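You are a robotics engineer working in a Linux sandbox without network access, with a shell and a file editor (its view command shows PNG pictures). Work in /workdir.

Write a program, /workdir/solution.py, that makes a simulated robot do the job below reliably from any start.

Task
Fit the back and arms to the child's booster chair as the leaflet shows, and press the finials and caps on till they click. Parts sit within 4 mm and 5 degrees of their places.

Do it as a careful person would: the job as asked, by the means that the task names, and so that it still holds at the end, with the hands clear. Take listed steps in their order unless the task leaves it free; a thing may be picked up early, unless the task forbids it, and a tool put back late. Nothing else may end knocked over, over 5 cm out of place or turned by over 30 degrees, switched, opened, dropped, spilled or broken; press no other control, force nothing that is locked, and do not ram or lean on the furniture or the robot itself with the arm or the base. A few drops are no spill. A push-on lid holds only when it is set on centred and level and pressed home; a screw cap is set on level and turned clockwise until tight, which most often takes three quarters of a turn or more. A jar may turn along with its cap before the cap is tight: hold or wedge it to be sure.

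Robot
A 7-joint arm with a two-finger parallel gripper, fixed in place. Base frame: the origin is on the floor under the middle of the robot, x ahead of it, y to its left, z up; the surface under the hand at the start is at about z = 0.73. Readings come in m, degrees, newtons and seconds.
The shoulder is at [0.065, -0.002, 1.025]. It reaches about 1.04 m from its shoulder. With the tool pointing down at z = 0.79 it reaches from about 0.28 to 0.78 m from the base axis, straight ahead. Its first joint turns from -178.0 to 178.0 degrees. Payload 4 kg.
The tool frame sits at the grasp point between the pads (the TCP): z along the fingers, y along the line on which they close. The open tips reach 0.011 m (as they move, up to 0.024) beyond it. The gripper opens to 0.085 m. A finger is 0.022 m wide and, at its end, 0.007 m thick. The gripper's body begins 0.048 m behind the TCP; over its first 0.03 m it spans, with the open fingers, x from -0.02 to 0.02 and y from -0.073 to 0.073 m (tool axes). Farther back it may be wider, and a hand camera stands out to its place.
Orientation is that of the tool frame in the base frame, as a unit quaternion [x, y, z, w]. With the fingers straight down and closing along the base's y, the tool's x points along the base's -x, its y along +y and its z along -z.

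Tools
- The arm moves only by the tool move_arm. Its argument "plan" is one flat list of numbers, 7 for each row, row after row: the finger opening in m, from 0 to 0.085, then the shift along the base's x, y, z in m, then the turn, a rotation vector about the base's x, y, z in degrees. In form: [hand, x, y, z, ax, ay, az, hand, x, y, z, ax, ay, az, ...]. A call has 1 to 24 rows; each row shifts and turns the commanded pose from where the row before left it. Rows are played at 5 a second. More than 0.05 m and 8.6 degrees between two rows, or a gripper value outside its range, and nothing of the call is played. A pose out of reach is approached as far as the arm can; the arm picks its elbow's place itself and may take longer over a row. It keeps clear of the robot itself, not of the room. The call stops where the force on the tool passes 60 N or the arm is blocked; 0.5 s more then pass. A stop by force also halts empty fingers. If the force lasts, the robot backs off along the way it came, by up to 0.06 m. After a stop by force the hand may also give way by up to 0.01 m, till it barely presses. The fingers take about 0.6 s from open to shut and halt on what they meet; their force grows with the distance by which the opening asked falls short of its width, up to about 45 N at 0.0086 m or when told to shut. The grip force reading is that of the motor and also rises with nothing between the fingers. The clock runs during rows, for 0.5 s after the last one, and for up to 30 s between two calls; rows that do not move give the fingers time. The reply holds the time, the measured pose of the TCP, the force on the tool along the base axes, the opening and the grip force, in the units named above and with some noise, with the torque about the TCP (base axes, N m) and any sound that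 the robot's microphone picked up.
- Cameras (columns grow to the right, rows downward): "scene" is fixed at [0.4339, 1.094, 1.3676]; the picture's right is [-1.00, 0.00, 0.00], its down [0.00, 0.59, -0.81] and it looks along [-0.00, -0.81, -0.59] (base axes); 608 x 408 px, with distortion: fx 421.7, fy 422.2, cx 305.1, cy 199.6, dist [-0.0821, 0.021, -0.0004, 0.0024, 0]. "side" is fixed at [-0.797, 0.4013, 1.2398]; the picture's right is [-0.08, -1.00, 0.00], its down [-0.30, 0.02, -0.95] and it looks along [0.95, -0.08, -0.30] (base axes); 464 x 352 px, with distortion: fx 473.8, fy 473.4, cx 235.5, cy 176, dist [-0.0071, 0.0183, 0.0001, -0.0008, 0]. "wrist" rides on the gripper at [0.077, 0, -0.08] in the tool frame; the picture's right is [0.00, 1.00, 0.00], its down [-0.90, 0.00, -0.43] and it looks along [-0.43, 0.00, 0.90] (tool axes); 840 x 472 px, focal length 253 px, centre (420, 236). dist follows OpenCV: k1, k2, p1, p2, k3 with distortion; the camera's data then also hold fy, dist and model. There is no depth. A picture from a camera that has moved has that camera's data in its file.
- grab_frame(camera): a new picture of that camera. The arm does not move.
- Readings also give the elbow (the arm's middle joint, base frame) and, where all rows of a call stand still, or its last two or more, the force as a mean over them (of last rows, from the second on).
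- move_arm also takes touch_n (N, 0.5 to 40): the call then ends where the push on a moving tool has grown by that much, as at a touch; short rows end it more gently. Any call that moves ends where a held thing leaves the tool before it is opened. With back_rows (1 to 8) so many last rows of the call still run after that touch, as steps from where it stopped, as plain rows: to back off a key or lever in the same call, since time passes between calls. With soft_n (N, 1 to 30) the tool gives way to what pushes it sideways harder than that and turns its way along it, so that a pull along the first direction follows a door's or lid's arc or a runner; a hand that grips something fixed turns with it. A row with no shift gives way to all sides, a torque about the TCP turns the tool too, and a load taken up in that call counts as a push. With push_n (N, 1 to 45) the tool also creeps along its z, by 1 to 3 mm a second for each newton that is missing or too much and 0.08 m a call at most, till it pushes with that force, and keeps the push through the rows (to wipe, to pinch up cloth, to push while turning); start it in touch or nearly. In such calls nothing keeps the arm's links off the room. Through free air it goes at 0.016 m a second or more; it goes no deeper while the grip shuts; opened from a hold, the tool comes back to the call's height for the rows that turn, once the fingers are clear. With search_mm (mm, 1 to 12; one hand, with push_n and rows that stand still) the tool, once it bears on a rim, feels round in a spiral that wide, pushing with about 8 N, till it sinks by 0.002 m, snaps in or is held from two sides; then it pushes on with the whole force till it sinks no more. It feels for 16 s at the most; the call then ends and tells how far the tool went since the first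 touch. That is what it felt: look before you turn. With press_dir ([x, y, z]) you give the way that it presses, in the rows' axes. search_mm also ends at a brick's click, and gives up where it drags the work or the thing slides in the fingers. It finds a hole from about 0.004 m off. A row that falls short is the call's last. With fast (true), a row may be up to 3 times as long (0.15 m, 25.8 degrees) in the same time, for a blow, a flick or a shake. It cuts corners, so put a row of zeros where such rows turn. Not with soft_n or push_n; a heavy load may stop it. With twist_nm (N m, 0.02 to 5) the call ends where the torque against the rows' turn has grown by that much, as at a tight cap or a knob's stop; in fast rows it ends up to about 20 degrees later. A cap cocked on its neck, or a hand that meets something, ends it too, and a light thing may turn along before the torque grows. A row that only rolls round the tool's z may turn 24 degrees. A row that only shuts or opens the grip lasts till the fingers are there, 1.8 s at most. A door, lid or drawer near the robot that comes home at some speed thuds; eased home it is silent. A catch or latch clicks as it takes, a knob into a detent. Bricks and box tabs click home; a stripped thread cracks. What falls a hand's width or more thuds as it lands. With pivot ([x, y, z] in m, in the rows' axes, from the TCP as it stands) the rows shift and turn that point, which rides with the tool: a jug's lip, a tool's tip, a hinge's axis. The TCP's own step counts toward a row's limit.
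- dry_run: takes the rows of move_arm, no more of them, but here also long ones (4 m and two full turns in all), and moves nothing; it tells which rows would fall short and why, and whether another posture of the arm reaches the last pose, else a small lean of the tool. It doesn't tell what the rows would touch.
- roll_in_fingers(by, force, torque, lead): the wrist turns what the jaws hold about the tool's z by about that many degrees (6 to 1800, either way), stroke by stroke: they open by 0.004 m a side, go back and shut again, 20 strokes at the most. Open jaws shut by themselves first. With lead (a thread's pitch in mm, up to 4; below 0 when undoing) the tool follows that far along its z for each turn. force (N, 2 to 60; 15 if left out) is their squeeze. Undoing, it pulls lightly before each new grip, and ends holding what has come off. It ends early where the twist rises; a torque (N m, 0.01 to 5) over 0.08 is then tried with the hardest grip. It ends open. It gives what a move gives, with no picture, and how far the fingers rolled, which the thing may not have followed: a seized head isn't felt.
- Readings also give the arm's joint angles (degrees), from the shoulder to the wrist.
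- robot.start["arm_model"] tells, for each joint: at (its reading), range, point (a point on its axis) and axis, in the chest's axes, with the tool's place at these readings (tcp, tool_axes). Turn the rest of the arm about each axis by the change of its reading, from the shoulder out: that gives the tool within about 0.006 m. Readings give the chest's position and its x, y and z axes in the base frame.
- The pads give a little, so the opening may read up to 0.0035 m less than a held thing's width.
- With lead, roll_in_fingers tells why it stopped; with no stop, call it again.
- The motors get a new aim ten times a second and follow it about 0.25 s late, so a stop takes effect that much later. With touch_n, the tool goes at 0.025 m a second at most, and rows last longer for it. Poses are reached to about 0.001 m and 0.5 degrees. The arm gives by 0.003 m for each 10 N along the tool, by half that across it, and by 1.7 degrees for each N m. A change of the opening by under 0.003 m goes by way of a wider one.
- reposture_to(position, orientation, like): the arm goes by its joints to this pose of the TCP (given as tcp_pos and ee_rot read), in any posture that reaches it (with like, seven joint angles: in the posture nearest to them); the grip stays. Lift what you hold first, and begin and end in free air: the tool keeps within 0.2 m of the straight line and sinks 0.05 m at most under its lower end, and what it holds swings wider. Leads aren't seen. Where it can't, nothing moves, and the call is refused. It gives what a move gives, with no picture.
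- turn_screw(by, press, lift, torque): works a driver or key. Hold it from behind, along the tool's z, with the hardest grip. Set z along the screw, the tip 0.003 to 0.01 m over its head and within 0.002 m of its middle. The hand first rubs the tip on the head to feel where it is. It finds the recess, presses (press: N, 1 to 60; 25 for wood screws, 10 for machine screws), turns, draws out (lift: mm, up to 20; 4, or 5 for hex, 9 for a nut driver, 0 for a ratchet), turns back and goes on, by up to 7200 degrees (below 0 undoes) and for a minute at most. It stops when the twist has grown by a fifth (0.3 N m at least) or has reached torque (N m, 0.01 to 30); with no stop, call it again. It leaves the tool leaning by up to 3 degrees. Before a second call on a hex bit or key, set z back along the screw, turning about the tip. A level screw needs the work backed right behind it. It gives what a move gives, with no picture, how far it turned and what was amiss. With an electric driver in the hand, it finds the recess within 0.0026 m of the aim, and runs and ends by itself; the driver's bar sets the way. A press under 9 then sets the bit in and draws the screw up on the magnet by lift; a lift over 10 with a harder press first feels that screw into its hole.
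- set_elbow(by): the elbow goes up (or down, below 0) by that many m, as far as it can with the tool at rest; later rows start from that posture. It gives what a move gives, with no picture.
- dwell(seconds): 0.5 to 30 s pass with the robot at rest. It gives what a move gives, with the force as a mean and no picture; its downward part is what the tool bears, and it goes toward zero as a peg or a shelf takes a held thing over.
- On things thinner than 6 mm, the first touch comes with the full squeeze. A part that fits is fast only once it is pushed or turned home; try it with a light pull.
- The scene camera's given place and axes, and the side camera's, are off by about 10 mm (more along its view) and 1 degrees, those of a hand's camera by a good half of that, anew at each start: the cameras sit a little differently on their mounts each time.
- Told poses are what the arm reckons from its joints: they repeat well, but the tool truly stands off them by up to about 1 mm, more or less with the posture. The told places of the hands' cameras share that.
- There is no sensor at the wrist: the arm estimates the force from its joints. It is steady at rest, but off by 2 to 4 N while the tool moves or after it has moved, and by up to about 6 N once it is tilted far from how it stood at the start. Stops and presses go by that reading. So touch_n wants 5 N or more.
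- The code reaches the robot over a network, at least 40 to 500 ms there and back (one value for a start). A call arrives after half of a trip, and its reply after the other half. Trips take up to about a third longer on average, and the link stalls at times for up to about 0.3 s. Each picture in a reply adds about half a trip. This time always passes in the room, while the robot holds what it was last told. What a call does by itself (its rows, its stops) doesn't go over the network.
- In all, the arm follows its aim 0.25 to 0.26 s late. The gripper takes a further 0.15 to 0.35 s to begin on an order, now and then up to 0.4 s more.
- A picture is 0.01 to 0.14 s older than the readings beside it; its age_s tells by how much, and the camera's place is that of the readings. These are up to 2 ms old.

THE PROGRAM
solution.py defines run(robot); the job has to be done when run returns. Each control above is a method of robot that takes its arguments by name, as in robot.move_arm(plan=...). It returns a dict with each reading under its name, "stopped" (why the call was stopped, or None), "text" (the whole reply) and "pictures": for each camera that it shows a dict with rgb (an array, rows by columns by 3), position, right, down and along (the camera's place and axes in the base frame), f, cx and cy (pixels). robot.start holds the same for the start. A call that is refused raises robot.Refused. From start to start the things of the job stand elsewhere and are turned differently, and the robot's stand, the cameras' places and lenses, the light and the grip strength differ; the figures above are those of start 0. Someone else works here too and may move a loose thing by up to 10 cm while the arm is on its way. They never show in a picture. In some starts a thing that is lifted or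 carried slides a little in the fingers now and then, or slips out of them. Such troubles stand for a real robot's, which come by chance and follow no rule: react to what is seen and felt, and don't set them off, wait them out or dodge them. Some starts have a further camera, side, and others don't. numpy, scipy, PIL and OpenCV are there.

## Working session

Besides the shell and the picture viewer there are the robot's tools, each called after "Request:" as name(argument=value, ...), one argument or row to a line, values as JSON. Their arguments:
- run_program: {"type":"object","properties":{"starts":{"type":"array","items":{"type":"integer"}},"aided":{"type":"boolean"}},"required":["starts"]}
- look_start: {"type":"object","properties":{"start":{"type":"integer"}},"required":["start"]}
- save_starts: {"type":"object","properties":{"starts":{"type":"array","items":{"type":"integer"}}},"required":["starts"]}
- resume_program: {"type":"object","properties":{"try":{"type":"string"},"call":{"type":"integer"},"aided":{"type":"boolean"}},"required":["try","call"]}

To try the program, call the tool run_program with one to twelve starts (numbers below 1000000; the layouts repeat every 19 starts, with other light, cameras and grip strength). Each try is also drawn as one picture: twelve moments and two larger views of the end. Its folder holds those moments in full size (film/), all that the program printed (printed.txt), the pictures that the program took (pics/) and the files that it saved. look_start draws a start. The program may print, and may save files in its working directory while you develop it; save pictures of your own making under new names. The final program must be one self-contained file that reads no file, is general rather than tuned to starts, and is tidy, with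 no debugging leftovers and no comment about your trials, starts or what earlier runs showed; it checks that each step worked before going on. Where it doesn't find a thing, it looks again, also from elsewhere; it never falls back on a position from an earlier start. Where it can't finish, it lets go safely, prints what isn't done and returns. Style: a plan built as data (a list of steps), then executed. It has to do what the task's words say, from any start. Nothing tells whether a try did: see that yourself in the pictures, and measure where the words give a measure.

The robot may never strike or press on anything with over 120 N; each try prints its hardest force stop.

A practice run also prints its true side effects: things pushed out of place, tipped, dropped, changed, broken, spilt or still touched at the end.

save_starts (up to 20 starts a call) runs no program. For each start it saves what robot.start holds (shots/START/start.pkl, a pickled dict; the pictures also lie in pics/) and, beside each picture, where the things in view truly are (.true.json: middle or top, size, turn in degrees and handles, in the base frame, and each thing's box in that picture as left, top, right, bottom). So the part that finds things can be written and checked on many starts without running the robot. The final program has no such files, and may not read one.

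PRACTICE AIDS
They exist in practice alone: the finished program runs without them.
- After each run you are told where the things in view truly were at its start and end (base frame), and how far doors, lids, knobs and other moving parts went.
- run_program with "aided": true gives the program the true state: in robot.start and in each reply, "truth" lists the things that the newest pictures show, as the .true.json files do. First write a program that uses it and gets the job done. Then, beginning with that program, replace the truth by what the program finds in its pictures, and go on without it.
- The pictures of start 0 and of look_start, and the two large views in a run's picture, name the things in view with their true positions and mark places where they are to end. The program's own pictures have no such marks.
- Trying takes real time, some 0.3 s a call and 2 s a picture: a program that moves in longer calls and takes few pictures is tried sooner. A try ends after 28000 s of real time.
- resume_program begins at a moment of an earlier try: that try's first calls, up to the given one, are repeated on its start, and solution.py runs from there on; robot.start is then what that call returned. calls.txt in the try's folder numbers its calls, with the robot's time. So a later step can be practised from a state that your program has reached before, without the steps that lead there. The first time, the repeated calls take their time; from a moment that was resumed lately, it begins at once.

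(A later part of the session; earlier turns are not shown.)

```bash
cd /workdir; cat src/c_parts.py src/d_view.py
```

```text
# --------------------------------------------------------------------------- the kit

TABLE, RACK_TOP, SEAT_TOP, CUSHION_TOP = 0.73, 0.755, 0.776, 0.788
POST_FOOT = [(-20, 4.5), (-18, 6), (0, 6), (0.01, 9.6), (4, 10.4), (9, 10.9), (14, 8.2), (22, 10.8), (31, 11.4),
             (38, 11.3), (52, 9.7), (63, 8.3), (68, 10.5), (74.99, 11.9)]
LEANS, ACROSS = (0, 10, -10, 20, -20, 30), (90, -90, 70, -70, 50, -50)


def lying(shape, pitch):
    """A turned part on its side (90) or upside down (180) with its middle over the origin."""
    middle = (shape.z[0] + shape.z[-1]) / 2 * UP
    return Pose(shape.r.max() * UP if pitch < 180 else middle, turn([0, -pitch, 0])) * Pose(-middle)


def rolled(slab, roll):
    """A bar that is rolled about its length, with its lowest edge on the level and its middle over the origin."""
    R = turn([roll, 0, 0])
    return Pose(abs(R[2]) @ slab.half * UP - R @ slab.middle, R)


def fallen_grip(slab, roll, depth, places=(0, 25, -25, 55, -55), rolls=(0,)):
    """A grip for a bar that lies rolled over; the fingertips go depth (mm) below its top."""
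    pose = rolled(slab, roll)
    _, width, height = 2 * abs(pose.R) @ slab.half / MM
    return Grip(width, height - 1, depth - 1, LEANS, places, (0, 180), rolls, rough=True, fallen=pose)


def peg(name, profile, grip, waists, rims=(), above=0, slides=(9, 15)):
    """It is fitted with the grip (width, height, bite); one that has fallen is taken across a waist (width, height)."""
    shape = Lathe(WHITE, profile)
    width, middle = 2 * shape.r.max() / MM, shape.balls[:, 2].mean() / MM
    signs = sign(1.2 * PALE + 2 * LIGHT, np.ptp(shape.z) / MM, width, width / 2, width / 2 - 1, 6, count=28)
    grips = [Grip(*grip, LEANS + (-30, -45, -60), above=above)]
    grips += [Grip(across, z, 8, ACROSS, rough=True, risk=((z - middle) / 40) ** 2) for across, z in waists]
    ends = hooks(Slab(None, np.ptp(shape.z) / MM, width, 0, width, 1), width - 2, (0, 180), 0.0)
    return Kind(name, [shape], rims=rims, rests=[Rest(signs, 180, lying(shape, 90))], grips=grips, hooks=ends,
                stages=(42, 29), slides=slides)


def knob(name, shape, grip, tint):
    signs = sign(tint, grip[0], grip[0], grip[1], 7, 10, count=8)
    return Kind(name, [shape], [Ring(0, 0, 0, 10.5, face=-1)], stages=(28, 16), slides=(5,),
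                rests=[Rest(signs, 0), Rest(signs, 45, lying(shape, 90)), Rest(signs, 0, lying(shape, 180))],
                grips=[Grip(*grip, LEANS + (-30, -45)), Grip(*grip, LEANS[:3], (-7, 7), rough=True),
                       Grip(*grip, (-40, -60, -90, 90, -120, -130, 140, 150), rough=True)])


BACK_POST = peg("back post", POST_FOOT + [(75, 7.6), (151, 7.6), (151.01, 5), (192.5, 5), (197, 2.6)],
                (15, 140, 10), [(15, 95), (22.6, 35), (15, 130), (12, -11), (10, 180)],
                [Ring(0, 0, 75, 23.8, DARK, 75), Ring(0, 0, 75, 15.2, LIGHT, 75)])
ARM_POST = peg("arm post", POST_FOOT + [(75, 5), (95.6, 5), (99.6, 2.7)],
               (10, 87, 8), [(22.6, 35), (12, -10), (10, 88)], above=78)
SPINDLE = peg("spindle", [(-20, 3), (-18, 4), (0, 4.1), (18, 5.9), (30, 6.8), (55, 7.1), (70, 6.8), (110, 5.3), (145, 4.1),
                          (152, 4), (162.7, 1.8)],
              (9.2, 136, 10), [(14, 58), (12, 20), (11, 105), (8, -12), (8.2, 150)], slides=())
SPINDLE_TAPER = 0.08
FINIAL = knob("finial", Lathe(RED, [(0, 7.6), (2, 9.6), (5, 10.6), (10, 11.1), (14, 10.7), (17, 9.6), (19.5, 7.3),
                                    (21, 3.5)]), (22, 10, 7), 2.5 * RED)
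CAP = knob("cap", Lathe(DARK, [(0, 10.4), (12, 10.5), (15, 9), (16.5, 4)]), (21, 9, 6), 1.8 * DARK)
BOARD, BEAM = Slab(LIGHT, 195, 29.3, 0, 11.7, 9.4), Slab(RED, 248.5, 19, 1.2, 33.5, 5.7, solid=True)
FALLEN_BEAM = Slab(None, 248.5, 34, 0, 19, 1)
ARMREST = Kind("armrest", [BOARD], [Ring(81.7, 0, 12, 15.2), Ring(-68.1, 0, 12, 10.2)],
               rims=[Ring(81.7, 0, 12, 18.5), Ring(-68.1, 0, 12, 14.3)],
               rests=[Rest(sign(3 * LIGHT, 195, 29, 12, 6, 6, count=40), 180),
                      Rest(sign(3 * LIGHT, 195, 12, 24, 5, 12, count=40), 180, rolled(BOARD, 90))],
               grips=[Grip(30, 6, 4, LEANS, (5, 20, -12, -30, -50)), Grip(30, 6, 4, LEANS, (5, 20, -12), (180,), risk=1),
                      Grip(30, 6, 4, LEANS, (-30, -50), (180,), risk=20),
                      Grip(30, 6, 4, LEANS + (40,), (50, 75, -75, -40), (0, 180), rough=True), fallen_grip(BOARD, 90, 12)],
               hooks=hooks(BOARD, 10, (90, 270)) + hooks(BOARD, 10, (0, 180), 0.012),
               spins=(0,), stages=(138, 126, 85, 68, 48, 29, 16))
RAIL = Kind("crest rail", [BEAM],
            [Ring(x, 0, 34, 9.7) for x in (-108, 108)] + [Ring(36 * i, 0, 1, 9.7, face=-1) for i in range(-3, 4)],
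            rests=[Rest(sign(2.5 * RED, 249, 19, 24, 8, 16, count=40), 180),
                   Rest(sign(2.5 * RED, 249, 33, 14, 8, 12, count=40), 180, rolled(BEAM, 90)),
                   Rest(sign(2.5 * RED, 249, 19, 24, 8, 16, count=40), 180, rolled(BEAM, 180))],
            grips=[Grip(20, 22, 10, LEANS, (0, 25, -25, -50), rolls=(0, 14, -14, 22, -22)),
                   Grip(20, 22, 10, LEANS, (-70, -100), rough=True), fallen_grip(BEAM, 90, 6), fallen_grip(BEAM, 180, 14),
                   fallen_grip(BEAM, 90, 15, (0, 50, -50, 100, -100), (0, 12, -12, 20, -20))],
            hooks=hooks(FALLEN_BEAM, 14, (90, 270)) + hooks(FALLEN_BEAM, 14, (0, 180), 0.0),
            spins=(0, 180), stages=(62, 50, 34, 16), slides=(6, 12))
PLANK, CUSHION = Slab(LIGHT, 258.4, 228.3, -46, -1, 16), Slab(PALE, 174.3, 168.3, 0, 10, 5, (0, -18.1), solid=True)
SEAT = Kind("seat", [PLANK, CUSHION],
            [Ring(36 * i, 92, 0, 15 if abs(i) == 3 else 12) for i in range(-3, 4)]
            + [Ring(x, -58, 0, 15) for x in (-108, 108)],
            rests=[Rest(sign(2.5 * PALE, 172, 171, 8, 12, 12), 90)],
            hooks=hooks(CUSHION, 8.5, range(0, 360, 90), sink=6) + hooks(PLANK, 32, range(0, 360, 90), risk=4))

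# The parts in the leaflet's order, each with its place in the seat's axes.
CHAIR = [(kind, Pose.flat(np.array([x, y, z]) * MM, yaw)) for kind, row, y, z, yaw in [
    (BACK_POST, (-108, 108), 92, 0, 0), (ARM_POST, (-108, 108), -58, 0, 0), (ARMREST, (-108, 108), 9.5, 75, 90),
    (SPINDLE, (0, -36, 36, -72, 72), 92, 0, 0), (RAIL, (0,), 92, 151, 0),
    (FINIAL, (-108, 108), 92, 185, 0), (CAP, (-108, 108), -58, 87, 0)] for x in row]
HANDLE = Grip(30, 6, 4, LEANS, (-10, -30), (0, 180))
SEAT.hooks += [Hook(place * HANDLE.grasps, 0.045, np.arange(0, 360, 30), 6, handle=place)
               for kind, place in CHAIR if kind is ARMREST]
PEGS, BARS, KNOBS = (BACK_POST, ARM_POST, SPINDLE), (ARMREST, RAIL), (FINIAL, CAP)
RACK_HOLES = [(kind, Pose([x * MM, y * MM, 0])) for kind, x, y in [
    (BACK_POST, 100, 24), (BACK_POST, 100, -24), (ARM_POST, -100, 24), (ARM_POST, -100, -24),
    (SPINDLE, 50, 24), (SPINDLE, 0, 24), (SPINDLE, -50, -24), (SPINDLE, 0, -24), (SPINDLE, 50, -24)]]
RACK = Kind("rack", [Slab(None, 237, 84, -25, 0, 2)],
            [Ring(*place.p / MM, 11 if kind is SPINDLE else 14) for kind, place in RACK_HOLES])


def first_place(kind):
    return next(place for other, place in CHAIR if other is kind)


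def rack_signs(filled):
    """Pale pegs at the holes that are filled, dark mouths at the others, on a greenish board."""
    signs = sign(-8 * RED, 237, 84, 0, 8, 12, count=12)
    for (_, place), full in zip(RACK_HOLES, filled):
        if full:
            signs += [s for z in (24, 56) for s in sign(3 * PALE, 10, 10, z, 5, 17, place.p[:2] / MM, 3)]
        else:
            signs += sign(2 * DARK, 10, 10, 0, 5, 9, place.p[:2] / MM, 4)
    return signs


# --------------------------------------------------------------------------- pictures

GRAIN = 4096


def disc(radius):
    return cv2.getStructuringElement(cv2.MORPH_ELLIPSE, (2 * radius + 1,) * 2)


class View:
    """A picture and its camera; body is what hides a part of it, as balls.

    Colours are kept as logarithms relative to the table's wood, in steps of 1 / GRAIN."""

    def __init__(self, picture, mount=np.zeros(6), body=None):
        axes = np.column_stack([picture["right"], picture["down"], picture["along"]])
        self.told = Pose(picture["position"], Rotation.from_matrix(axes).as_matrix())
        self.pose = self.told.nudged(mount)
        self.focal = np.array([picture["f"], picture.get("fy", picture["f"])], float)
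        self.middle = np.array([picture["cx"], picture["cy"]], float) - 0.5
        self.dist = np.array(picture["dist"], float) if "dist" in picture else None
        rgb = cv2.GaussianBlur(np.asarray(picture["rgb"], np.float32), (0, 0), 0.8)
        self.logs = np.int16(GRAIN * np.log((rgb / self.wood(rgb[::4, ::4].reshape(-1, 3)) + 0.15) / 1.15))
        self.slopes = [cv2.Sobel(self.logs, cv2.CV_16S, *d, ksize=1) for d in ((1, 0), (0, 1))]
        self.free = np.full(rgb.shape[:2], 255, np.uint8)
        if body is not None:
            balls = body + [0, 0, 0, 0.001 if mount.any() else 0.005]
            balls = balls[np.linalg.norm(balls[:, :3] - self.pose.p, axis=1) > balls[:, 3] + 0.02]
            self.free = cv2.resize(np.uint8(255 * (self.depths(balls) > 1)), rgb.shape[1::-1])

    @staticmethod
    def wood(colours):
        r, g, b = (colours + 4).T
        orange = (r > 50) & (r > 1.4 * b) & (r > 1.1 * g) & (r < 1.8 * g) & (g > 1.1 * b)
        return np.median(colours[orange] if orange.sum() > 50 else colours, axis=0).astype(np.float32) + 1

    def pixels(self, points):
        c = self.pose.local(points)
        xy = c[..., :2] / np.maximum(c[..., 2:], 1e-3)
        if self.dist is not None:
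            k1, k2, p1, p2, k3 = self.dist
            x, y = xy[..., 0], xy[..., 1]
            r2 = np.minimum(x * x + y * y, 1.5)
            xy = xy * (1 + r2 * (k1 + r2 * (k2 + r2 * k3)))[..., None] + np.stack(
                [2 * p1 * x * y + p2 * (r2 + 2 * x * x), p1 * (r2 + 2 * y * y) + 2 * p2 * x * y], -1)
        return xy * self.focal + self.middle

    def rays(self, pixels):
        xy = (np.asarray(pixels, float) - self.middle) / self.focal
        return np.concatenate([xy, np.ones(xy.shape[:-1] + (1,))], -1) @ self.pose.R.T

    def coarse_rays(self):
        """The directions of every fourth pixel."""
        pixels = np.stack(np.meshgrid(*[np.arange(1.5, n, 4) for n in self.free.shape[::-1]]), -1)
        return np.float32(unit(self.rays(pixels)))

    def depths(self, balls):
        """For every fourth pixel, how far off the nearest of the balls is."""
        to = (balls[:, :3] - self.pose.p).astype(np.float32)
        grazing = np.sqrt(np.maximum(dot(to, to) - balls[:, 3] ** 2, 1e-9)).astype(np.float32)
        rows = (rays @ to.T for rays in self.coarse_rays())
        return np.array([np.where(along > grazing, along, 9).min(1) for along in rows])

    @staticmethod
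    def sample(image, pixels, outside=cv2.BORDER_CONSTANT):
        flat = np.clip(pixels, -1e4, 1e4).reshape(-1, 2).astype(np.float32)
        grid = np.concatenate([flat, np.zeros((512 - len(flat) % 512, 2), np.float32)]).reshape(-1, 512, 2)
        values = cv2.remap(image, grid, None, cv2.INTER_LINEAR, borderMode=outside)
        return values.reshape((-1,) + image.shape[2:])[:len(flat)].reshape(pixels.shape[:-1] + image.shape[2:])

    def shows(self, pixels):
        return self.sample(self.free, pixels) > 252

    def colours(self, points, depths=None):
        """The log colours of these places; NaN where they are out of sight, or farther off than depths."""
        pixels = self.pixels(points)
        shown = self.shows(pixels)
        if depths is not None:
            shown &= norm(points - self.pose.p) < self.sample(depths, (pixels - 1.5) / 4)
        return np.where(shown[..., None], np.float32(self.sample(self.logs, pixels)) / GRAIN, np.nan)

    def ridges(self, known, ground):
        """How much each pixel looks like a part of a peg (above zero); nil on the known balls and off the bare table."""
        colours, rays = np.float32(self.logs) / GRAIN, self.coarse_rays()
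        image = np.float32(colours @ np.column_stack([PALE + 1.6 * LIGHT, WHITE]))
        narrow = cv2.morphologyEx(cv2.morphologyEx(image, cv2.MORPH_OPEN, disc(2)), cv2.MORPH_TOPHAT, disc(17))
        alike = np.tanh(narrow.max(-1)) * np.clip(2 * colours @ WHITE - 0.4, 0, 1)
        bare = ground.inland(self.pose.p + rays * (TABLE - self.pose.p[2]) / np.minimum(rays[..., 2:], -0.1)) > 0.005
        free = self.free / 255 * cv2.resize(np.float32(bare & (self.depths(known) > 1)), self.free.shape[::-1])
        return cv2.GaussianBlur(np.float32((alike - 0.3) * free), (0, 0), 2)

    def outline(self, kind, pose, hidden, floor):
        """The points of a part's outline that are in sight, with their normals, tints and pixels."""
        points, normals, tints = kind.edges(pose.local(self.pose.p))
        points, normals = pose(points), normals @ pose.R.T
        pixels = self.pixels(points)
        keep = np.zeros(len(points), bool)
        keep[np.unique(np.round(pixels / 2), axis=0, return_index=True)[1]] = True
        keep &= self.shows(pixels) & (points[:, 2] > floor)
        if hidden is not None and len(hidden):
            keep &= ~behind(hidden, self.pose.p, points)
        return points[keep], normals[keep], tints[keep], pixels[keep]

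    def fall(self, places, normals, tints, shade):
        """How fast the tint falls off outward at places beside each outline point; by shade, any edge counts too."""
        right, down = (self.sample(slope, places) for slope in self.slopes)
        x, y = np.float32(unit((normals @ self.pose.R)[:, :2]).T[..., None, None] / (2 * GRAIN))
        over, along = right * x + down * y, right * y - down * x
        fall = np.maximum(-dot(over, tints[:, None]), 0) + shade * np.maximum(abs(over @ LIGHT) - abs(along @ LIGHT), 0)
        return fall * self.shows(places)

    def rate(self, kind, pose, others, hidden, shade):
        """For other poses close to this one, how clear an edge lies under each outline point (0 to 1)."""
        points, normals, tints, _ = self.outline(kind, pose, hidden, 0.0)
        moved = np.einsum("oij,pj->poi", others.R, pose.local(points)) + others.p
        return np.clip(self.fall(self.pixels(moved), normals, tints, shade) / 0.07, 0, 1)

    def match(self, kind, pose, reach, hidden, floor, shade):
        """Looks across the outline of a part for its edges.

        Gives for each outline point in sight its place, the pixels that it moves for a step along each
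        base axis, the pixels to the edge found, how clear that edge is (0 to 1) and the pixels searched."""
        points, normals, tints, pixels = self.outline(kind, pose, hidden, floor)
        across = (normals @ self.pose.R)[:, :2]
        scale = self.focal[0] / self.pose.local(points)[:, 2] / np.maximum(norm(across), 0.2)
        span, steps = np.clip(reach * scale, 2.0, 20.0), np.linspace(-1, 1, 33)
        fall = self.fall(pixels[:, None] + unit(across)[:, None] * np.outer(span, steps)[..., None], normals, tints, shade)
        peak = (fall[:, 1:-1] >= fall[:, :-2]) & (fall[:, 1:-1] > fall[:, 2:])
        best = (np.minimum(fall[:, 1:-1], 0.25) * peak * (1 - 0.6 * steps[1:-1] ** 2)).argmax(1)
        a, b, c = (fall[np.arange(len(fall)), best + i] for i in range(3))
        offset = (steps[best + 1] + np.clip((c - a) / np.maximum(4 * b - 2 * a - 2 * c, 1e-6), -0.5, 0.5) / 16) * span
        clear = np.clip((b - 0.02) / 0.05, 0, 1) * peak[np.arange(len(fall)), best]
        return points, normals * scale[:, None], offset, clear, span


class Fit:
    """The pose at which a part's outline lies on the edges in some views.

    doubt is how far the guess may be off along and about the axes of frame (m, degrees), by default
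    the part's own; with mount, the camera's place on the hand is put right as well.
    support is the share of the outline that lies on edges; ends is that share of what runs across the part's x,
    and score the mean of the two."""

    def __init__(self, kind, guess, views, doubt, reach=0.006, hidden=None, floor=0.0, mount=None, frame=None, shade=0.0):
        self.pose, self.frame, self.mount = guess, frame or guess, mount
        place = self.frame.inverse() * guess
        doubt = np.r_[doubt, np.zeros(6) if mount is None else [0.006] * 3 + [0.7] * 3]
        moved = np.r_[np.zeros(6), np.zeros(6) if mount is None else mount]
        for reach in (*np.geomspace(reach, 0.0012, 5), 0.0012):
            found = [self.rows(kind, view, reach, hidden, floor, shade) for view in views]
            rows, offset, clear, span = (np.concatenate(column) for column in zip(*found))
            crosswise = (unit(rows[:, :3]) @ place.R[:, 0]) ** 2
            rows, prior = rows * doubt, moved / np.where(doubt > 0, doubt, 1)
            step, left = np.zeros(12), offset
            for width in (1.0, 0.5, 0.3, 0.25):
                weight = clear / (1 + (left / (width * span)) ** 2) ** 2
                info = rows.T @ (rows * weight[:, None]) + np.eye(12)
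                step = np.linalg.solve(info, rows.T @ (weight * offset) - prior)
                left = offset - rows @ step
            moved = moved + step * doubt
            self.frame = self.frame.nudged(step[:6] * doubt[:6])
            self.pose = self.frame * place
            if mount is not None:
                self.mount = moved[6:]
                for view in views:
                    view.pose = view.told.nudged(self.mount)
        self.count, found = len(left), clear * (abs(left) < np.maximum(0.5 * span, 1.0))
        self.support = found.sum() / max(self.count, 20)
        self.ends = found @ crosswise / (crosswise.sum() + 2)
        self.score = (self.support + self.ends) / 2

    def rows(self, kind, view, *how):
        points, push, *rest = view.match(kind, self.pose, *how)
        rows = [np.hstack([push @ frame.R, np.radians(np.cross(points - frame.p, push)) @ frame.R]) * sign
                for frame, sign in ((self.frame, 1), (view.pose, -1))]
        return np.hstack(rows), *rest


class Chart:
    """What some views show on level planes, on a square grid; hidden are the balls that they cannot see through."""

    def __init__(self, views, middle, half, cell, hidden=None):
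        self.views, self.cell, self.corner, self.layers = views, cell, np.asarray(middle[:2], float) - half, {}
        self.depths = [None if hidden is None else cv2.erode(view.depths(hidden), np.ones((2, 2))) for view in views]
        steps = np.arange(int(2 * half / cell) + 1) * cell
        self.xy = np.stack(np.meshgrid(steps, steps), -1) + self.corner

    def points(self, z):
        return np.dstack([self.xy, np.full(self.xy.shape[:2], z)])

    def read(self, grid, points):
        return View.sample(grid, (points[..., :2] - self.corner) / self.cell, cv2.BORDER_REPLICATE)

    def stack(self, points):
        return np.array([view.colours(points, depths) for view, depths in zip(self.views, self.depths)], np.float32)

    def layer(self, z):
        """The median over the views; the table's colour where none shows anything."""
        key = round(z / 0.004)
        if key not in self.layers:
            stack = np.sort(self.stack(self.points(z)), axis=0)
            count = np.isfinite(stack).sum(0, keepdims=True)
            middle = sum(np.take_along_axis(stack, np.maximum(i, 0), 0)[0] for i in ((count - 1) // 2, count // 2)) / 2
            self.layers[key] = np.nan_to_num(middle)
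        return self.layers[key]

    def search(self, signs, period, z, allowed=True, most=4):
        """The level poses at height z where the signs show best, as (score up to 1, pose)."""
        pad = int(max(norm(outer[:2]) for _, outer, _ in signs) / self.cell) + 2
        size, planes = len(self.xy), {}

        def shifted(point, tint, R):
            key = (round(point[2] / 0.004), *tint)
            if key not in planes:
                planes[key] = np.pad(self.layer(z + point[2]) @ tint.astype(np.float32), pad, "edge")
            x, y = pad + np.round((R @ point)[:2] / self.cell).astype(int)
            return planes[key][y:y + size, x:x + size]

        best, yaws = np.zeros((size, size), np.float32), np.zeros((size, size))
        for yaw in np.arange(0, max(period, 1), 4.0):
            R = turn([0, 0, yaw])
            score = sum(np.clip(shifted(a, tint, R) - shifted(b, tint, R), -0.5, 1) for a, b, tint in signs) / len(signs)
            yaws[score > best] = yaw
            best = np.maximum(best, score)
        best, found = best * allowed, []
        while len(found) < most and best.max() > 0.3:
            at = np.unravel_index(cv2.GaussianBlur(best, (3, 3), 0).argmax(), best.shape)
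            found.append((float(best[at]), Pose.flat(at_height(self.xy[at], z), yaws[at])))
            best[np.linalg.norm(self.xy - self.xy[at], axis=-1) < 0.02] = 0
        return found

    def climb(self, signs, pose):
        """The pose near this one, level or sloping, at which the signs of a long thing show best, as (score, pose)."""
        inner, outer, tints = map(np.array, zip(*signs))
        points, random = np.pad([inner, outer], ((0, 0), (0, 0), (0, 1))).reshape(-1, 4), np.random.default_rng(0)
        least = np.array([0.0015, 0.0006, 0.001, 0, 0.6, 0.4])
        steps = random.normal(size=(400, 6)) * least * [16, 8, 10, 0, 20, 10]
        for _ in range(7):
            poses = pose * Pose(steps[:, :3], Rotation.from_rotvec(steps[:, 3:], degrees=True).as_matrix())
            inside, outside = np.split(self.stack(poses.carry(points)[..., :3]), 2, axis=2)
            scores = np.nan_to_num(np.tanh(dot(inside - outside, tints)), nan=0.25).mean((0, 2))
            order = np.argsort(-scores)[:20]
            best, mean = steps[order], steps[order].mean(0)
            steps = mean + random.normal(size=(150, 20)) @ (best - mean) / 4 + random.normal(size=(150, 6)) * least
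        return scores[order[0]], poses[order[0]]
```

```bash
cd /workdir; cat src/e_arm.py src/f_world.py
```

```text
# --------------------------------------------------------------------------- the arm

class Kinematics:
    """The arm as shoulder, elbow and wrist, with the elbow straight up; it has to stay clear of the walls."""

    def __init__(self, start):
        model = start["arm_model"]
        points = np.array(model["point"]) + start["chest position"]
        self.shoulder = at_height(points[0], points[1][2])
        self.upper = norm(points[3] - points[1])
        self.fore = norm(points[5] - points[3])
        self.tool = norm(np.array(model["tcp"]) + start["chest position"] - points[5])
        self.walls = np.zeros((0, 3))

    def outward(self, p):
        return bearing(p - self.shoulder)

    def polar(self, pose):
        """A tool pose as bearing and radius from the shoulder, height, yaw from that bearing, pitch and roll."""
        yaw, roll, pitch = Rotation.from_matrix(pose.R @ DOWN).as_euler("ZXY", degrees=True)
        out = self.outward(pose.p)
        return np.array([out, apart(pose.p, self.shoulder), pose.p[2], wrap(yaw - out), -pitch, -roll])

    def pose(self, polar):
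        out, radius, z, yaw, pitch, roll = np.array(polar, float).T
        place = at_height(self.shoulder, 0) + radius[..., None] * heading(out)
        return Pose(place, hand(out + yaw, pitch, roll)).raised(z)

    def wrist(self, pose):
        return pose.p - self.tool * pose.R[..., 2] - self.shoulder

    def joints(self, pose):
        z, w, a, b = pose.R[..., 2], self.wrist(pose), self.upper, self.fore
        bend = np.arccos(np.clip((dot(w, w) - a * a - b * b) / (2 * a * b), -1, 1))
        lift = np.arctan2(norm(w[..., :2]), w[..., 2]) - np.arctan2(b * np.sin(bend), a + b * np.cos(bend))
        out, left, slope = heading(bearing(w)), heading(bearing(w) + 90), (lift + bend)[..., None]
        along, under = np.sin(slope) * out + np.cos(slope) * UP, np.cos(slope) * out - np.sin(slope) * UP
        swivel = np.arctan2(-dot(z, left), dot(z, under))
        hinge = np.cos(swivel)[..., None] * left + np.sin(swivel)[..., None] * under
        spin = np.arctan2(dot(pose.R[..., 0], hinge), -dot(pose.R[..., 1], hinge))
        tilt = np.arccos(np.clip(dot(z, along), -1, 1))
        return np.array([bearing(w), *np.degrees([lift, 0 * lift, bend, swivel, tilt, spin])])

    @staticmethod
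    def sway(joints):
        """How far the elbow wanders to the left as the wrist turns to these angles."""
        return (0.9 * joints[4] - 0.47 * joints[6]) * MM

    def elbow(self, joints):
        out, aside = self.upper * np.sin(np.radians(joints[1])), self.sway(joints)
        return self.shoulder + out[..., None] * heading(joints[0]) + aside[..., None] * heading(joints[0] + 90)

    def slack(self, pose):
        """How far the pose is from the nearest limit: 1 or more is easy, under 0 is not to be tried."""
        q, spare = self.joints(pose), self.upper + self.fore - 0.008 - norm(self.wrist(pose))
        return np.min([spare / 0.03, (138 - q[3]) / 10, (q[5] - 12) / 12, (112 - q[5]) / 8, (100 - abs(q[4])) / 30,
                       (174 - abs(q[6])) / 15, (off_walls(self.walls, self.elbow(q)) - 0.11) / 0.03], axis=0)


class Arm:
    """Straight moves of the tool, with the commanded pose (aim) kept in step with the robot's."""

    def __init__(self, robot):
        self.robot, self.kin, self.reply = robot, Kinematics(robot.start), robot.start
        self.aim, self.opening, self.clicks, self.held_by = self.pose, min(self.gap, 0.085), 0, None

    @property
    def pose(self):
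        return Pose(self.reply["tcp_pos"], Rotation.from_quat(self.reply["ee_rot"]).as_matrix())

    @property
    def force(self):
        return np.array(self.reply.get("mean force", self.reply["force"]), float)

    @property
    def gap(self):
        return self.reply["finger_gap"]

    def play(self, rows, **options):
        """Plays rows of (shift, turn); gives why it stopped early, or None."""
        for i in range(0, len(rows), 24):
            plan = [float(v) for row in rows[i:i + 24] for v in (self.opening, *row)]
            self.reply = self.robot.move_arm(plan=plan, **options)
            sounds = [line for line in self.reply["text"].splitlines() if line.startswith("heard")]
            self.clicks += any("snap" in sound or "click" in sound for sound in sounds)
            stop = self.reply["stopped"] or next((key for key in self.reply if key.startswith("out of reach")), None)
            if stop:
                self.aim = self.pose
            if self.held_by and self.gap < 0.003:
                self.held_by = None
                raise Slipped("the part slipped out of the fingers")
            if stop:
                return stop
        return None

    def rows_through(self, poses, step, swing):
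        rows = []
        for pose in poses:
            shift, rotation = pose.p - self.aim.p, turn_between(self.aim.R, pose.R)
            count = int(max(1, np.ceil(norm(shift) / step), np.ceil(norm(rotation) / swing)))
            rows += [np.r_[shift, rotation] / count] * count
            self.aim = pose
        return rows

    def move(self, *poses, step=0.049):
        stop = self.play(self.rows_through(poses, step, 8.5))
        if stop:
            raise Trouble(f"a move ended early ({stop})")

    def rise(self, height):
        """Goes straight up, as far as the arm reaches."""
        self.play(self.rows_through([self.aim.raised(height)], 0.02, 8.5))

    def feel(self, *poses, newtons=8.0, step=0.004):
        """Moves slowly through the poses; True if it touched something on the way."""
        return self.play(self.rows_through(poses, step, 2.0), touch_n=newtons) is not None

    def grip(self, opening):
        self.opening, self.held_by = float(opening), None
        self.play([np.zeros(6)])

    def picture(self, camera="wrist"):
        return self.robot.grab_frame(camera=camera)["pictures"][camera]

    @property
    def sway(self):
        return (self.reply["elbow"] - self.kin.shoulder) @ heading(bearing(self.kin.wrist(self.pose)) + 90)

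    def raise_elbow(self):
        """Brings the elbow back up if it has wandered to one side."""
        if abs(self.sway) > 0.065:
            self.reply = self.robot.set_elbow(by=0.15)
            self.aim = self.pose

    def follow(self, poses):
        """Moves through the poses, with a halt wherever the elbow would wander too far."""
        while poses:
            self.raise_elbow()
            sways = self.kin.sway(self.kin.joints(gather([self.aim, *poses])))
            count = max(np.cumprod(abs(self.sway + sways[1:] - sways[0]) < 0.085).sum(), 3)
            self.move(*poses[:count])
            poses = poses[count:]

    def face(self, outward):
        """Draws the hand in, rolls it away from its stop, swings it to that side and only there unwinds the joints."""
        (out, _, _, yaw, *lean), spin = self.kin.polar(self.aim), self.reply["joint angles"][6]
        yaw -= 80 * np.sign(spin) * (abs(spin) > 120)
        for swing in ([0], np.linspace(0, wrap(outward - out), 6)):
            self.move(*self.kin.pose([[out + angle, 0.33, 1.07, yaw, *lean] for angle in swing]))
            self.raise_elbow()
        self.unwind(self.kin.pose([outward, 0.33, 1.07, 0, 0, 0]))

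    def right_wrist(self):
        """Turns the wrist back, high over the table, if it has bent over to the other side."""
        if self.reply["joint angles"][5] < 0:
            self.rise(max(1.07 - self.aim.p[2], 0))
            self.unwind(self.aim)

    def unwind(self, pose):
        """Goes by the joints to this pose, in the posture that the kinematics reckon with."""
        self.reply = self.robot.reposture_to(position=pose.p.tolist(), like=self.kin.joints(pose).tolist(),
                                             orientation=Rotation.from_matrix(pose.R).as_quat().tolist())
        self.aim = self.pose if self.reply["stopped"] else pose


# --------------------------------------------------------------------------- what is where

SLIDE = np.array([0.006, 0.006, 0, 0, 0, 3.0])
SETTLED = np.array([0.004, 0.004, 0.0007, 0.15, 0.15, 2.0])
LEANING = np.array([0.0003, 0.0003, 0.0005, 1.0, 1.0, 0])
SEATED = np.array([0.002, 0.002, 0.001, 1.5, 1.5, 1.5])
FALLEN = np.array([0.004, 0.004, 0.003, 3.0, 3.0, 3.0])
ROLLED = np.array([0.004, 0.004, 0.0007, 0, 0, 15.0])


class Thing:
    """A part; one that sits in or on a host moves with it. An unsure one is to be looked at closely."""

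    def __init__(self, kind, pose, host=None):
        self.kind, self.fitted, self.unsure = kind, False, False
        self.put(pose, host)

    def put(self, pose, host=None):
        self.host, self.place = host, host.pose.inverse() * pose if host else pose

    @property
    def pose(self):
        return self.host.pose * self.place if self.host else self.place

    @property
    def balls(self):
        return self.pose.carry(self.kind.balls)

    @property
    def middle(self):
        return self.pose(self.kind.middle)

    @property
    def stands(self):
        """Whether it is a turned part on end, which a spin leaves alike."""
        return self.kind.round and abs(self.pose.R[2, 2]) > 0.7

    @property
    def level(self):
        """Axes on the table with x along it; for the seat, its own."""
        along = self.pose.R[:, 2 if self.kind.round else 0]
        return self.pose if self.kind is SEAT else Pose.flat(at_height(self.middle, TABLE), bearing(along))

    @property
    def roll(self):
        """How far a bar lies rolled over, in whole quarter turns."""
        return 90 * round(np.arctan2(*self.pose.R[2, 1:]) / (np.pi / 2)) if self.kind in BARS else 0

    def bounds(self, margin=0.0):
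        balls = self.balls
        return (balls[:, :3] - balls[:, 3:]).min(0) - margin, (balls[:, :3] + balls[:, 3:]).max(0) + margin

    def distance(self, points):
        return self.kind.distance(self.pose.local(points))


class Assembly:
    """A host with the parts that stand on it, as one shape in its axes; of the loose pegs in the rack, only the feet."""

    def __init__(self, host, parts):
        self.members, self.found = [(host.kind, Pose())] + [(part.kind, part.place) for part in parts], {}
        self.height = 0.04 if host.kind is RACK else np.inf

    def edges(self, eye):
        key = next((seen for seen in self.found if norm(eye - seen) < 0.02), tuple(eye))
        if key not in self.found:
            found = []
            for kind, place in self.members:
                points, normals, tints = kind.edges(place.local(eye))
                others = [at.carry(other.balls) for other, at in self.members[1:] if at is not place] + [np.zeros((0, 4))]
                points = place(points)
                lowest = 0.002 if kind.grips else -np.inf
                keep = ~behind(np.vstack(others), eye, points) & (points[:, 2] > lowest) & (points[:, 2] < self.height)
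                found.append((points[keep], normals[keep] @ place.R.T, tints[keep]))
            self.found[key] = [np.vstack(column) for column in zip(*found)]
        return self.found[key]


class Ground:
    """The table: its edges, the low clutter on it, and what stands in the way beyond the work."""

    def __init__(self, views, things, shoulder):
        seat = things[0].pose.p
        self.chart = chart = Chart(views, seat, 0.7, 0.004)
        stack, middle = chart.stack(chart.points(TABLE)), chart.layer(TABLE + 0.01)
        known = np.min([t.distance(chart.points(TABLE + 0.005)) for t in things], axis=0)
        plain = (stack.mean(-1) > -0.9) & (stack @ RED < 0.3)
        pale, offset = np.where(plain, stack @ PALE, np.inf).min(0), chart.xy - seat[:2]
        seen = np.isfinite(pale)
        pale = np.clip(pale - np.median(pale[seen & (norm(offset) < 0.25)]), 0, 0.3) * (known > 0.02)

        def border(angle, cells):
            """The sharpest end of the wood across this direction, as (sharpness, angle, distance)."""
            bins = np.clip(offset[cells] @ heading(angle)[:2] / chart.cell + 0.5, 0, 170).astype(int)
            profile = np.bincount(bins, pale[cells], 171) / (np.bincount(bins, minlength=171) + 5)
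            step = np.correlate(profile, np.array([-1, -1, -1, -3, -3, -3, 3, 3, 3, 1, 1, 1]) / 12)[20:]
            return step.max(), angle, (step.argmax() + 25.5) * chart.cell

        near = seen & (norm(offset) < 0.5)
        _, facing, depth = max(border(bearing(shoulder - seat) + a, near) for a in np.arange(-50, 50, 1.0))
        inland, self.walls = depth - offset @ heading(facing)[:2], np.zeros((0, 3))
        strip = seen & (inland > 0.01) & (inland < 0.4)
        for side in (-90, 90):
            _, angle, length = border(facing + side, strip)
            within = length - offset @ heading(angle)[:2]
            if (pale[strip & (within < -0.01)] > 0.1).mean() > 0.85:
                self.walls = np.vstack([self.walls, at_height(heading(angle), length + seat @ heading(angle))])
        walled = off_walls(self.walls, chart.xy)
        on_table, shade = (inland > 0.01) & (walled > 0.01) & (known > 0.012), middle.mean(-1)
        dark = shade - cv2.medianBlur(np.uint8(np.clip(100 * shade + 128, 0, 255)), 75) / 100 + 1.28 < -0.3
        brown = (abs(middle @ RED - 0.17) < 0.12) & (pale < 0.29)
        clutter = self.patches(on_table & dark & brown, 2, 0.012) & (known > 0.022)
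        foreign = self.patches(on_table & seen & (pale > 0.17) & (shade > -0.5) & (inland > 0.1) & ~clutter, 6, 0.008)
        out = chart.xy - shoulder[:2]
        radius, sector, begins = norm(out), (bearing(out) + 180).astype(int), np.full(361, np.inf)
        np.minimum.at(begins, sector[foreign], radius[foreign])
        self.clutter, self.beyond = self.signed(clutter), self.signed(radius >= begins[sector])
        self.edge, self.shoulder = np.float32(np.min([inland, walled, self.beyond], axis=0)), shoulder

    def patches(self, cells, spur, area):
        """The large patches that these cells form, with gaps filled in and specks and spurs left out."""
        cells, filled = cells.astype(np.uint8), np.zeros(cells.shape, np.uint8)
        for operation, radius in ((cv2.MORPH_OPEN, 1), (cv2.MORPH_CLOSE, 7), (cv2.MORPH_OPEN, spur)):
            cells = cv2.morphologyEx(cells, operation, disc(radius))
        for contour in cv2.findContours(cells, cv2.RETR_EXTERNAL, cv2.CHAIN_APPROX_SIMPLE)[0]:
            if cv2.contourArea(contour) * self.chart.cell ** 2 > area:
                cv2.fillPoly(filled, [contour], 1)
        return filled > 0

    def signed(self, cells):
        """Distance to these cells, below zero within them."""
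        outside, inside = (cv2.distanceTransform(m.astype(np.uint8), cv2.DIST_L2, 5) for m in (~cells, cells))
        return (np.minimum(outside, 250) - inside - np.sign(outside - inside) / 2) * np.float32(self.chart.cell)

    def distance(self, points):
        """How far these places are from all that; what stands beyond the work, as the leaflet does, leans back."""
        wall, clutter = off_walls(self.walls, points), self.chart.read(self.clutter, points)
< truncated lines 303-363 >
...ll(points.shape[:-1], TABLE)
        for thing, slab in ((self.rack, RACK.solids[0]), (self.seat, PLANK), (self.seat, CUSHION)):
            over = (abs(thing.pose.local(points) - slab.middle)[..., :2] < slab.half[:2] + 0.002).all(-1)
            heights[over] = thing.pose.p[2] + slab.middle[2] + slab.half[2] + 0.001
        return heights

    def hiders(self, *ignoring):
        return np.vstack([t.balls for t in self.things if t not in ignoring] + [np.zeros((0, 4))])

    def fit(self, thing, views, doubt=None, reach=0.006, shade=None):
        """Unless told otherwise, a loose thing may have slid, and one that stands in a hole may lean."""
        kind, pose = thing.kind, thing.pose
        doubt = (LEANING if thing.host else SLIDE) if doubt is None else doubt
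        shade = 0.5 * (kind in PEGS and thing.host is not self.rack) if shade is None else shade
        sunk = kind in PEGS and thing.host is not None
        return Fit(kind, pose, views, doubt * np.r_[np.ones(5), not thing.stands], reach, self.hiders(thing, thing.host),
                   pose.p[2] + 0.002 if sunk else 0.0, frame=pose if thing.host else Pose(thing.middle), shade=shade)

    def follow(self, thing, views, reach=0.006):
        """The same for a part that may have moved; a bar whose ends don't show is sought along its length."""
        fit = self.fit(thing, views, reach=reach)
        if thing.kind not in BARS or thing.host or fit.ends > 0.3:
            return fit
        with self.imagining(less=[thing]):
            other = self.fit(self.slid(thing, views, fit.pose), views, reach=reach)
        return other if other.ends > 0.4 and other.score > fit.score + 0.2 else fit

    def has_slid(self, thing, view):
        """Whether the view shows a bar better at another place along its length."""
        with self.imagining(less=[thing]):
            here = self.fit(thing, [view])
            there = self.fit(self.slid(thing, [view], here.pose), [view])
        best = there if there.support + there.score > here.support + here.score + 0.25 else here
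        return apart(best.pose.p, thing.pose.p) > 0.006

    def fit_host(self, host, views, doubt=SLIDE, reach=0.005, ignoring=()):
        """The pose of the seat or the rack, by the parts on it as well."""
        parts = [t for t in self.guests(host) if t not in ignoring]
        return Fit(Assembly(host, parts), host.pose, views, doubt, reach, self.hiders(host, *parts))

    def find_seat(self, chart):
        fits = []
        for _, cushion in chart.search(*SEAT.rests[0][:2], SEAT_TOP, most=2):
            for quarter in range(4):
                guess = cushion.nudged([0, 0, 0, 0, 0, 90 * quarter]).nudged([0, 0.018, 0, 0, 0, 0])
                fits.append(Fit(SEAT, guess, chart.views, 2 * SLIDE, 0.012, mount=None if self.mount.any() else self.mount))
                for view in chart.views:
                    view.pose = view.told.nudged(self.mount)
        best = max(fits, key=lambda fit: fit.support, default=None)
        if best is None or best.support < 0.5:
            return False
        if self.seat is None:
            self.seat = Thing(SEAT, best.pose)
            self.things.append(self.seat)
        self.seat.put(best.pose)
        return True

    def calibrate(self, views):
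        """Puts the wrist camera's place right, so that all views agree on the seat."""
        for reach in (0.015, 0.005):
            fit = Fit(SEAT, self.seat.pose, views, 2 * SLIDE, reach, mount=self.mount)
            self.mount = fit.mount
            self.seat.put(fit.pose)
        return fit.support > 0.6

    def find_rack(self, chart):
        """Finds the rack by its holes and the pegs that still stand in them."""
        if self.rack is None:
            self.rack = Thing(RACK, Pose())
            self.things += [self.rack] + [Thing(kind, place, self.rack) for kind, place in RACK_HOLES]
        before, fits = self.rack.pose, []
        signs = rack_signs([self.standing_at(before * place) for _, place in RACK_HOLES])
        off_seat = self.seat.distance(chart.points(RACK_TOP)) > 0.03
        for _, guess in [(0, before)] + chart.search(signs, 360, RACK_TOP, off_seat, 3):
            self.rack.put(guess)
            fits.append(self.fit_host(self.rack, chart.views, reach=0.008))
        best = max(fits, key=lambda fit: (fit.support - 0.35) * fit.count)
        self.rack.put(best.pose if best.support > 0.35 else before)
        return best.support > 0.35

    def settle(self, thing, views):
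        """Slides a loose thing, or leans one that stands in a hole, to where the views show it best; gives the score."""
        kind, pose, steps = thing.kind, thing.pose, np.linspace(-1, 1, 15)
        yaws = (0,) if thing.host or kind in KNOBS or thing.stands else (-3, -1.5, 0, 1.5, 3)
        x, y, yaw = (v.ravel() for v in np.meshgrid(steps, steps, yaws))
        if thing.host:
            moves, pivot = Pose(np.zeros((len(x), 3)), hand(0, 4.5 * x, 4.5 * y) @ DOWN), Pose(pose.p - 0.01 * UP)
        else:
            moves, pivot = Pose.flat(np.column_stack([x, y, 0 * x]) * 0.014, yaw), Pose(thing.middle)
        poses, hidden = pivot * moves * (pivot.inverse() * pose), self.hiders(thing, thing.host)
        clear = np.vstack([view.rate(kind, pose, poses, hidden, 0.0) for view in views])
        scores = clear.sum(0) / (len(clear) + 20)
        thing.put(poses[scores.argmax()], thing.host)
        return scores.max()

    def vacant(self, points, gap):
        on_table = self.ground.chart.read(self.ground.edge, points) > -0.02
        return on_table & (np.min([t.distance(points) for t in self.things], axis=0) > gap)

    def free_holes(self, kind, exact=False):
        """The places in the rack and on the seat that would take a part of this kind, as (host, pose)."""
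        takers = [kind] if exact or kind not in PEGS else PEGS if kind is SPINDLE else [BACK_POST, ARM_POST]
        places = [(host, host.pose * place) for host, holes in ((self.rack, RACK_HOLES), (self.seat, CHAIR))
                  for other, place in holes if other in takers]
        return [(host, pose) for host, pose in places if not self.standing_at(pose)]

    def find_loose(self, kind, chart):
        """One more part of this kind that lies on the table as it should; None if there is none."""
        places, rest = chart.points(TABLE + 0.012), kind.rests[0]
        allowed = self.vacant(places, 0.008) & (self.ground.inland(places) > -0.012)
        guesses = chart.search(rest.signs, rest.period, TABLE, allowed, 16 if kind in KNOBS else 8)
        things = [Thing(kind, pose) for _, guess in guesses for pose in rest.ways(guess)]
        things.sort(key=lambda thing: -self.settle(thing, chart.views))
        fits = [self.fit(thing, chart.views, reach=0.003) for thing in things[:3]]
        best = max(fits, key=lambda fit: fit.support, default=None)
        return Thing(kind, best.pose) if best and best.support > 0.68 else None

    def knob_landings(self, kind, rest, chart):
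        """Where the chart may show a knob that rests so, on the table, the rack or the seat."""
        found = []
        for z in (TABLE, RACK_TOP, SEAT_TOP, CUSHION_TOP):
            places = chart.points(z + 0.01)
            level = abs(self.floor(places) - z) < 0.005
            allowed = level & self.vacant(places, 0.003) & (self.ground.inland(places) > -0.012)
            found += [Thing(kind, pose * rest.pose) for _, pose in chart.search(rest.signs, 0, z, allowed, 10)]
        found.sort(key=lambda thing: -self.settle(thing, chart.views))
        return [Thing(kind, way) for thing in found[:3] for way in rest.ways(thing.pose * rest.pose.inverse())]

    def landings(self, kind, rest, chart):
        """Where the chart may show a long part that rests so, at any height and slope."""
        found, best = [], []
        for z in np.linspace(TABLE, CUSHION_TOP, 6):
            places = chart.points(z + 0.01)
            allowed = self.vacant(places, 0.0) & (self.ground.inland(places) > -0.012)
            found += [chart.climb(rest.signs, pose) for _, pose in chart.search(rest.signs, rest.period, z, allowed, 4)]
        for _, pose in sorted(found, key=lambda f: -f[0]):
            has_room = self.vacant((pose * rest.pose)(kind.balls[:, :3]), 0.0).mean() > 0.7
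            if has_room and all(norm(pose.p - other.p) > 0.015 for other in best):
                best.append(pose)
        things = [Thing(kind, way) for pose in best[:5] for way in rest.ways(pose)]
        things.sort(key=lambda thing: -self.settle(thing, chart.views))
        return things[:4] + [self.slid(thing, chart.views) for thing in things[:4]]

    def leanings(self, kind, chart):
        """Where the chart's views may show a peg at any slope, as it leans on the chair or the rack."""
        known, random = self.hiders(self.seat, self.rack) + [0, 0, 0, 0.001], np.random.default_rng(0)
        images = [view.ridges(known, self.ground) for view in chart.views]
        half, places = np.ptp(kind.balls[:, 2]) / 2, chart.points(TABLE)

        def shown(points):
            return sum(view.sample(image, view.pixels(points)) for view, image in zip(chart.views, images))

        def rated(lines):
            points = lines[:, :1] + np.linspace(-half, half, 25)[:, None] * unit(lines[:, 1:])
            return np.where(points[..., 2] > self.floor(points), shown(points), -1).mean(1)

        near = np.minimum(self.seat.distance(places), self.rack.distance(places)) < 0.12
        near &= self.ground.inland(places) > 0
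        points = (places[near][:, None] + np.outer(np.arange(0.005, 0.2, 0.005), UP)).reshape(-1, 3)
        points = points[np.argsort(-shown(points))[:9000]]
        points = points[self.vacant(points, 0.002) & (points[:, 2] > self.floor(points))][:2000]
        if not len(points):
            return []
        a, b = random.choice(points, (2, 50000))
        lines = np.stack([(a + b) / 2, half * unit(b - a)], 1)[abs(norm(a - b) / half - 1.3) < 0.7][:6000]
        scores, things = rated(lines), []
        while len(things) < 8 and scores.max(initial=0) > 0:
            best = lines[scores.argmax()]
            for spread in (0.006, 0.004, 0.003, 0.002, 0.001):
                jitter, slide = random.normal(size=(200, 2, 3)), random.normal(size=(200, 1, 1))
                tries = best + spread * (jitter + slide * [3 * unit(best[1]), 0 * UP])
                best = tries[np.argsort(-rated(tries))[:8]].mean(0)
            scores[(norm(np.cross(lines[:, 0] - best[0], unit(best[1]))) < 0.03) | (scores == scores.max())] = 0
            for R in (turn_onto(UP, side * unit(best[1])) for side in (1, -1)):
                things.append(self.slid(Thing(kind, Pose(best[0] - R @ kind.middle, R)), chart.views))
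        return things

    def standings(self, kind, views, near):
        """Where the views may show a peg that stands on its end near this place."""
        def stood(p):
            return Pose(at_height(p, self.floor(p[None])[0] - 0.001 - kind.solids[0].z[0]))

        steps = np.linspace(-0.056, 0.056, 5)
        things = [Thing(kind, stood(near + [x, y, 0])) for x in steps for y in steps]
        things.sort(key=lambda thing: -self.settle(thing, views))
        return [Thing(kind, stood(thing.pose.p)) for thing in things if self.vacant(thing.middle, 0.008)][:2]

    def slid(self, thing, views, pose=None):
        """A long thing like this one, at the place along its length where its ends show best."""
        pose = pose or self.fit(thing, views, FALLEN, 0.004, 0.5).pose
        way, hidden = pose.R[:, 2 if thing.kind.round else 0], self.hiders()
        poses = [pose.shifted(way * length) for length in np.arange(-0.1, 0.1, 0.005)]
        clear = [np.concatenate([view.match(thing.kind, pose, 0.002, hidden, 0.0, 0.0)[3] for view in views])
                 for pose in poses]
        return Thing(thing.kind, poses[np.argmax([(found - 0.45).sum() for found in clear])])

    def mirage(self, kind, pose):
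        """Whether a close look has already shown that there is no such part at this pose."""
        return any(other.kind is kind and norm(other.middle - pose(kind.middle)) < 0.025 for other in self.mirages)

    def find_fallen(self, kind, views, middle, half, least):
        """One more part of this kind near the middle, however it has come to rest; None if none has the least support."""
        hidden, lost_here = self.hiders() * [1, 1, 1, 0.9], self.lost_at is not None and apart(self.lost_at, middle) < half
        charts = [Chart(views, middle, half, 0.004, hidden)]
        things = [Thing(kind, pose, host) for host, pose in self.free_holes(kind) if apart(pose.p, middle) < half]
        for thing in things:
            self.settle(thing, views)
        if kind in PEGS:
            things += self.leanings(kind, charts[0]) + (self.standings(kind, views, self.lost_at) if lost_here else [])
        if kind in BARS and lost_here and half > 0.2:
            charts.append(Chart(views, self.lost_at, 0.14, 0.004, hidden))
        for rest, chart in product(kind.rests, charts):
            things += (self.knob_landings if kind in KNOBS else self.landings)(kind, rest, chart)
        doubt = ROLLED if kind in KNOBS else FALLEN
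        fits = [(self.fit(thing, views, None if thing.host else doubt, 0.004, 0.5), thing) for thing in things]
        found = [(fit, thing) for fit, thing in fits if fit.support > least and not self.mirage(kind, fit.pose)]
        if not found:
            return None
        fit, thing = max(found, key=lambda f: max((f[0].support - 0.55) * f[0].count, f[0].support - 0.55))
        thing.put(fit.pose, thing.host)
        thing.unsure = True
        return thing

    def missing(self):
        kinds = [kind for kind, _ in CHAIR]
        return [kind for kind in (RAIL, ARMREST, *KNOBS, *PEGS) for _ in range(kinds.count(kind) - len(self.all(kind)))]

    def take_stock(self, views):
        """Checks all that may have moved against these views, and looks for the parts that are missing."""
        chart = Chart(views, self.seat.pose.p, 0.52, 0.004)
        fit = self.fit(self.seat, views, 2 * SLIDE, 0.008)
        if fit.support > 0.6 or not self.find_seat(chart):
            if fit.support < 0.4:
                raise Trouble("the seat was not found")
            self.seat.put(fit.pose)
        self.find_rack(chart)
        for thing in self.spare():
            if thing.host in (None, self.rack, self.seat):
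                self.settle(thing, views)
                fit = self.follow(thing, views, 0.003)
                thing.put(fit.pose, thing.host)
                if fit.support < (0.35 if thing.host else 0.6) and fit.count > 30:
                    self.things.remove(thing)
        for kind in self.missing():
            thing = self.find_loose(kind, chart) if self.tidy and kind not in PEGS else None
            self.things += filter(None, [thing or self.find_fallen(kind, views, self.seat.pose.p, 0.52, 0.45)])
```

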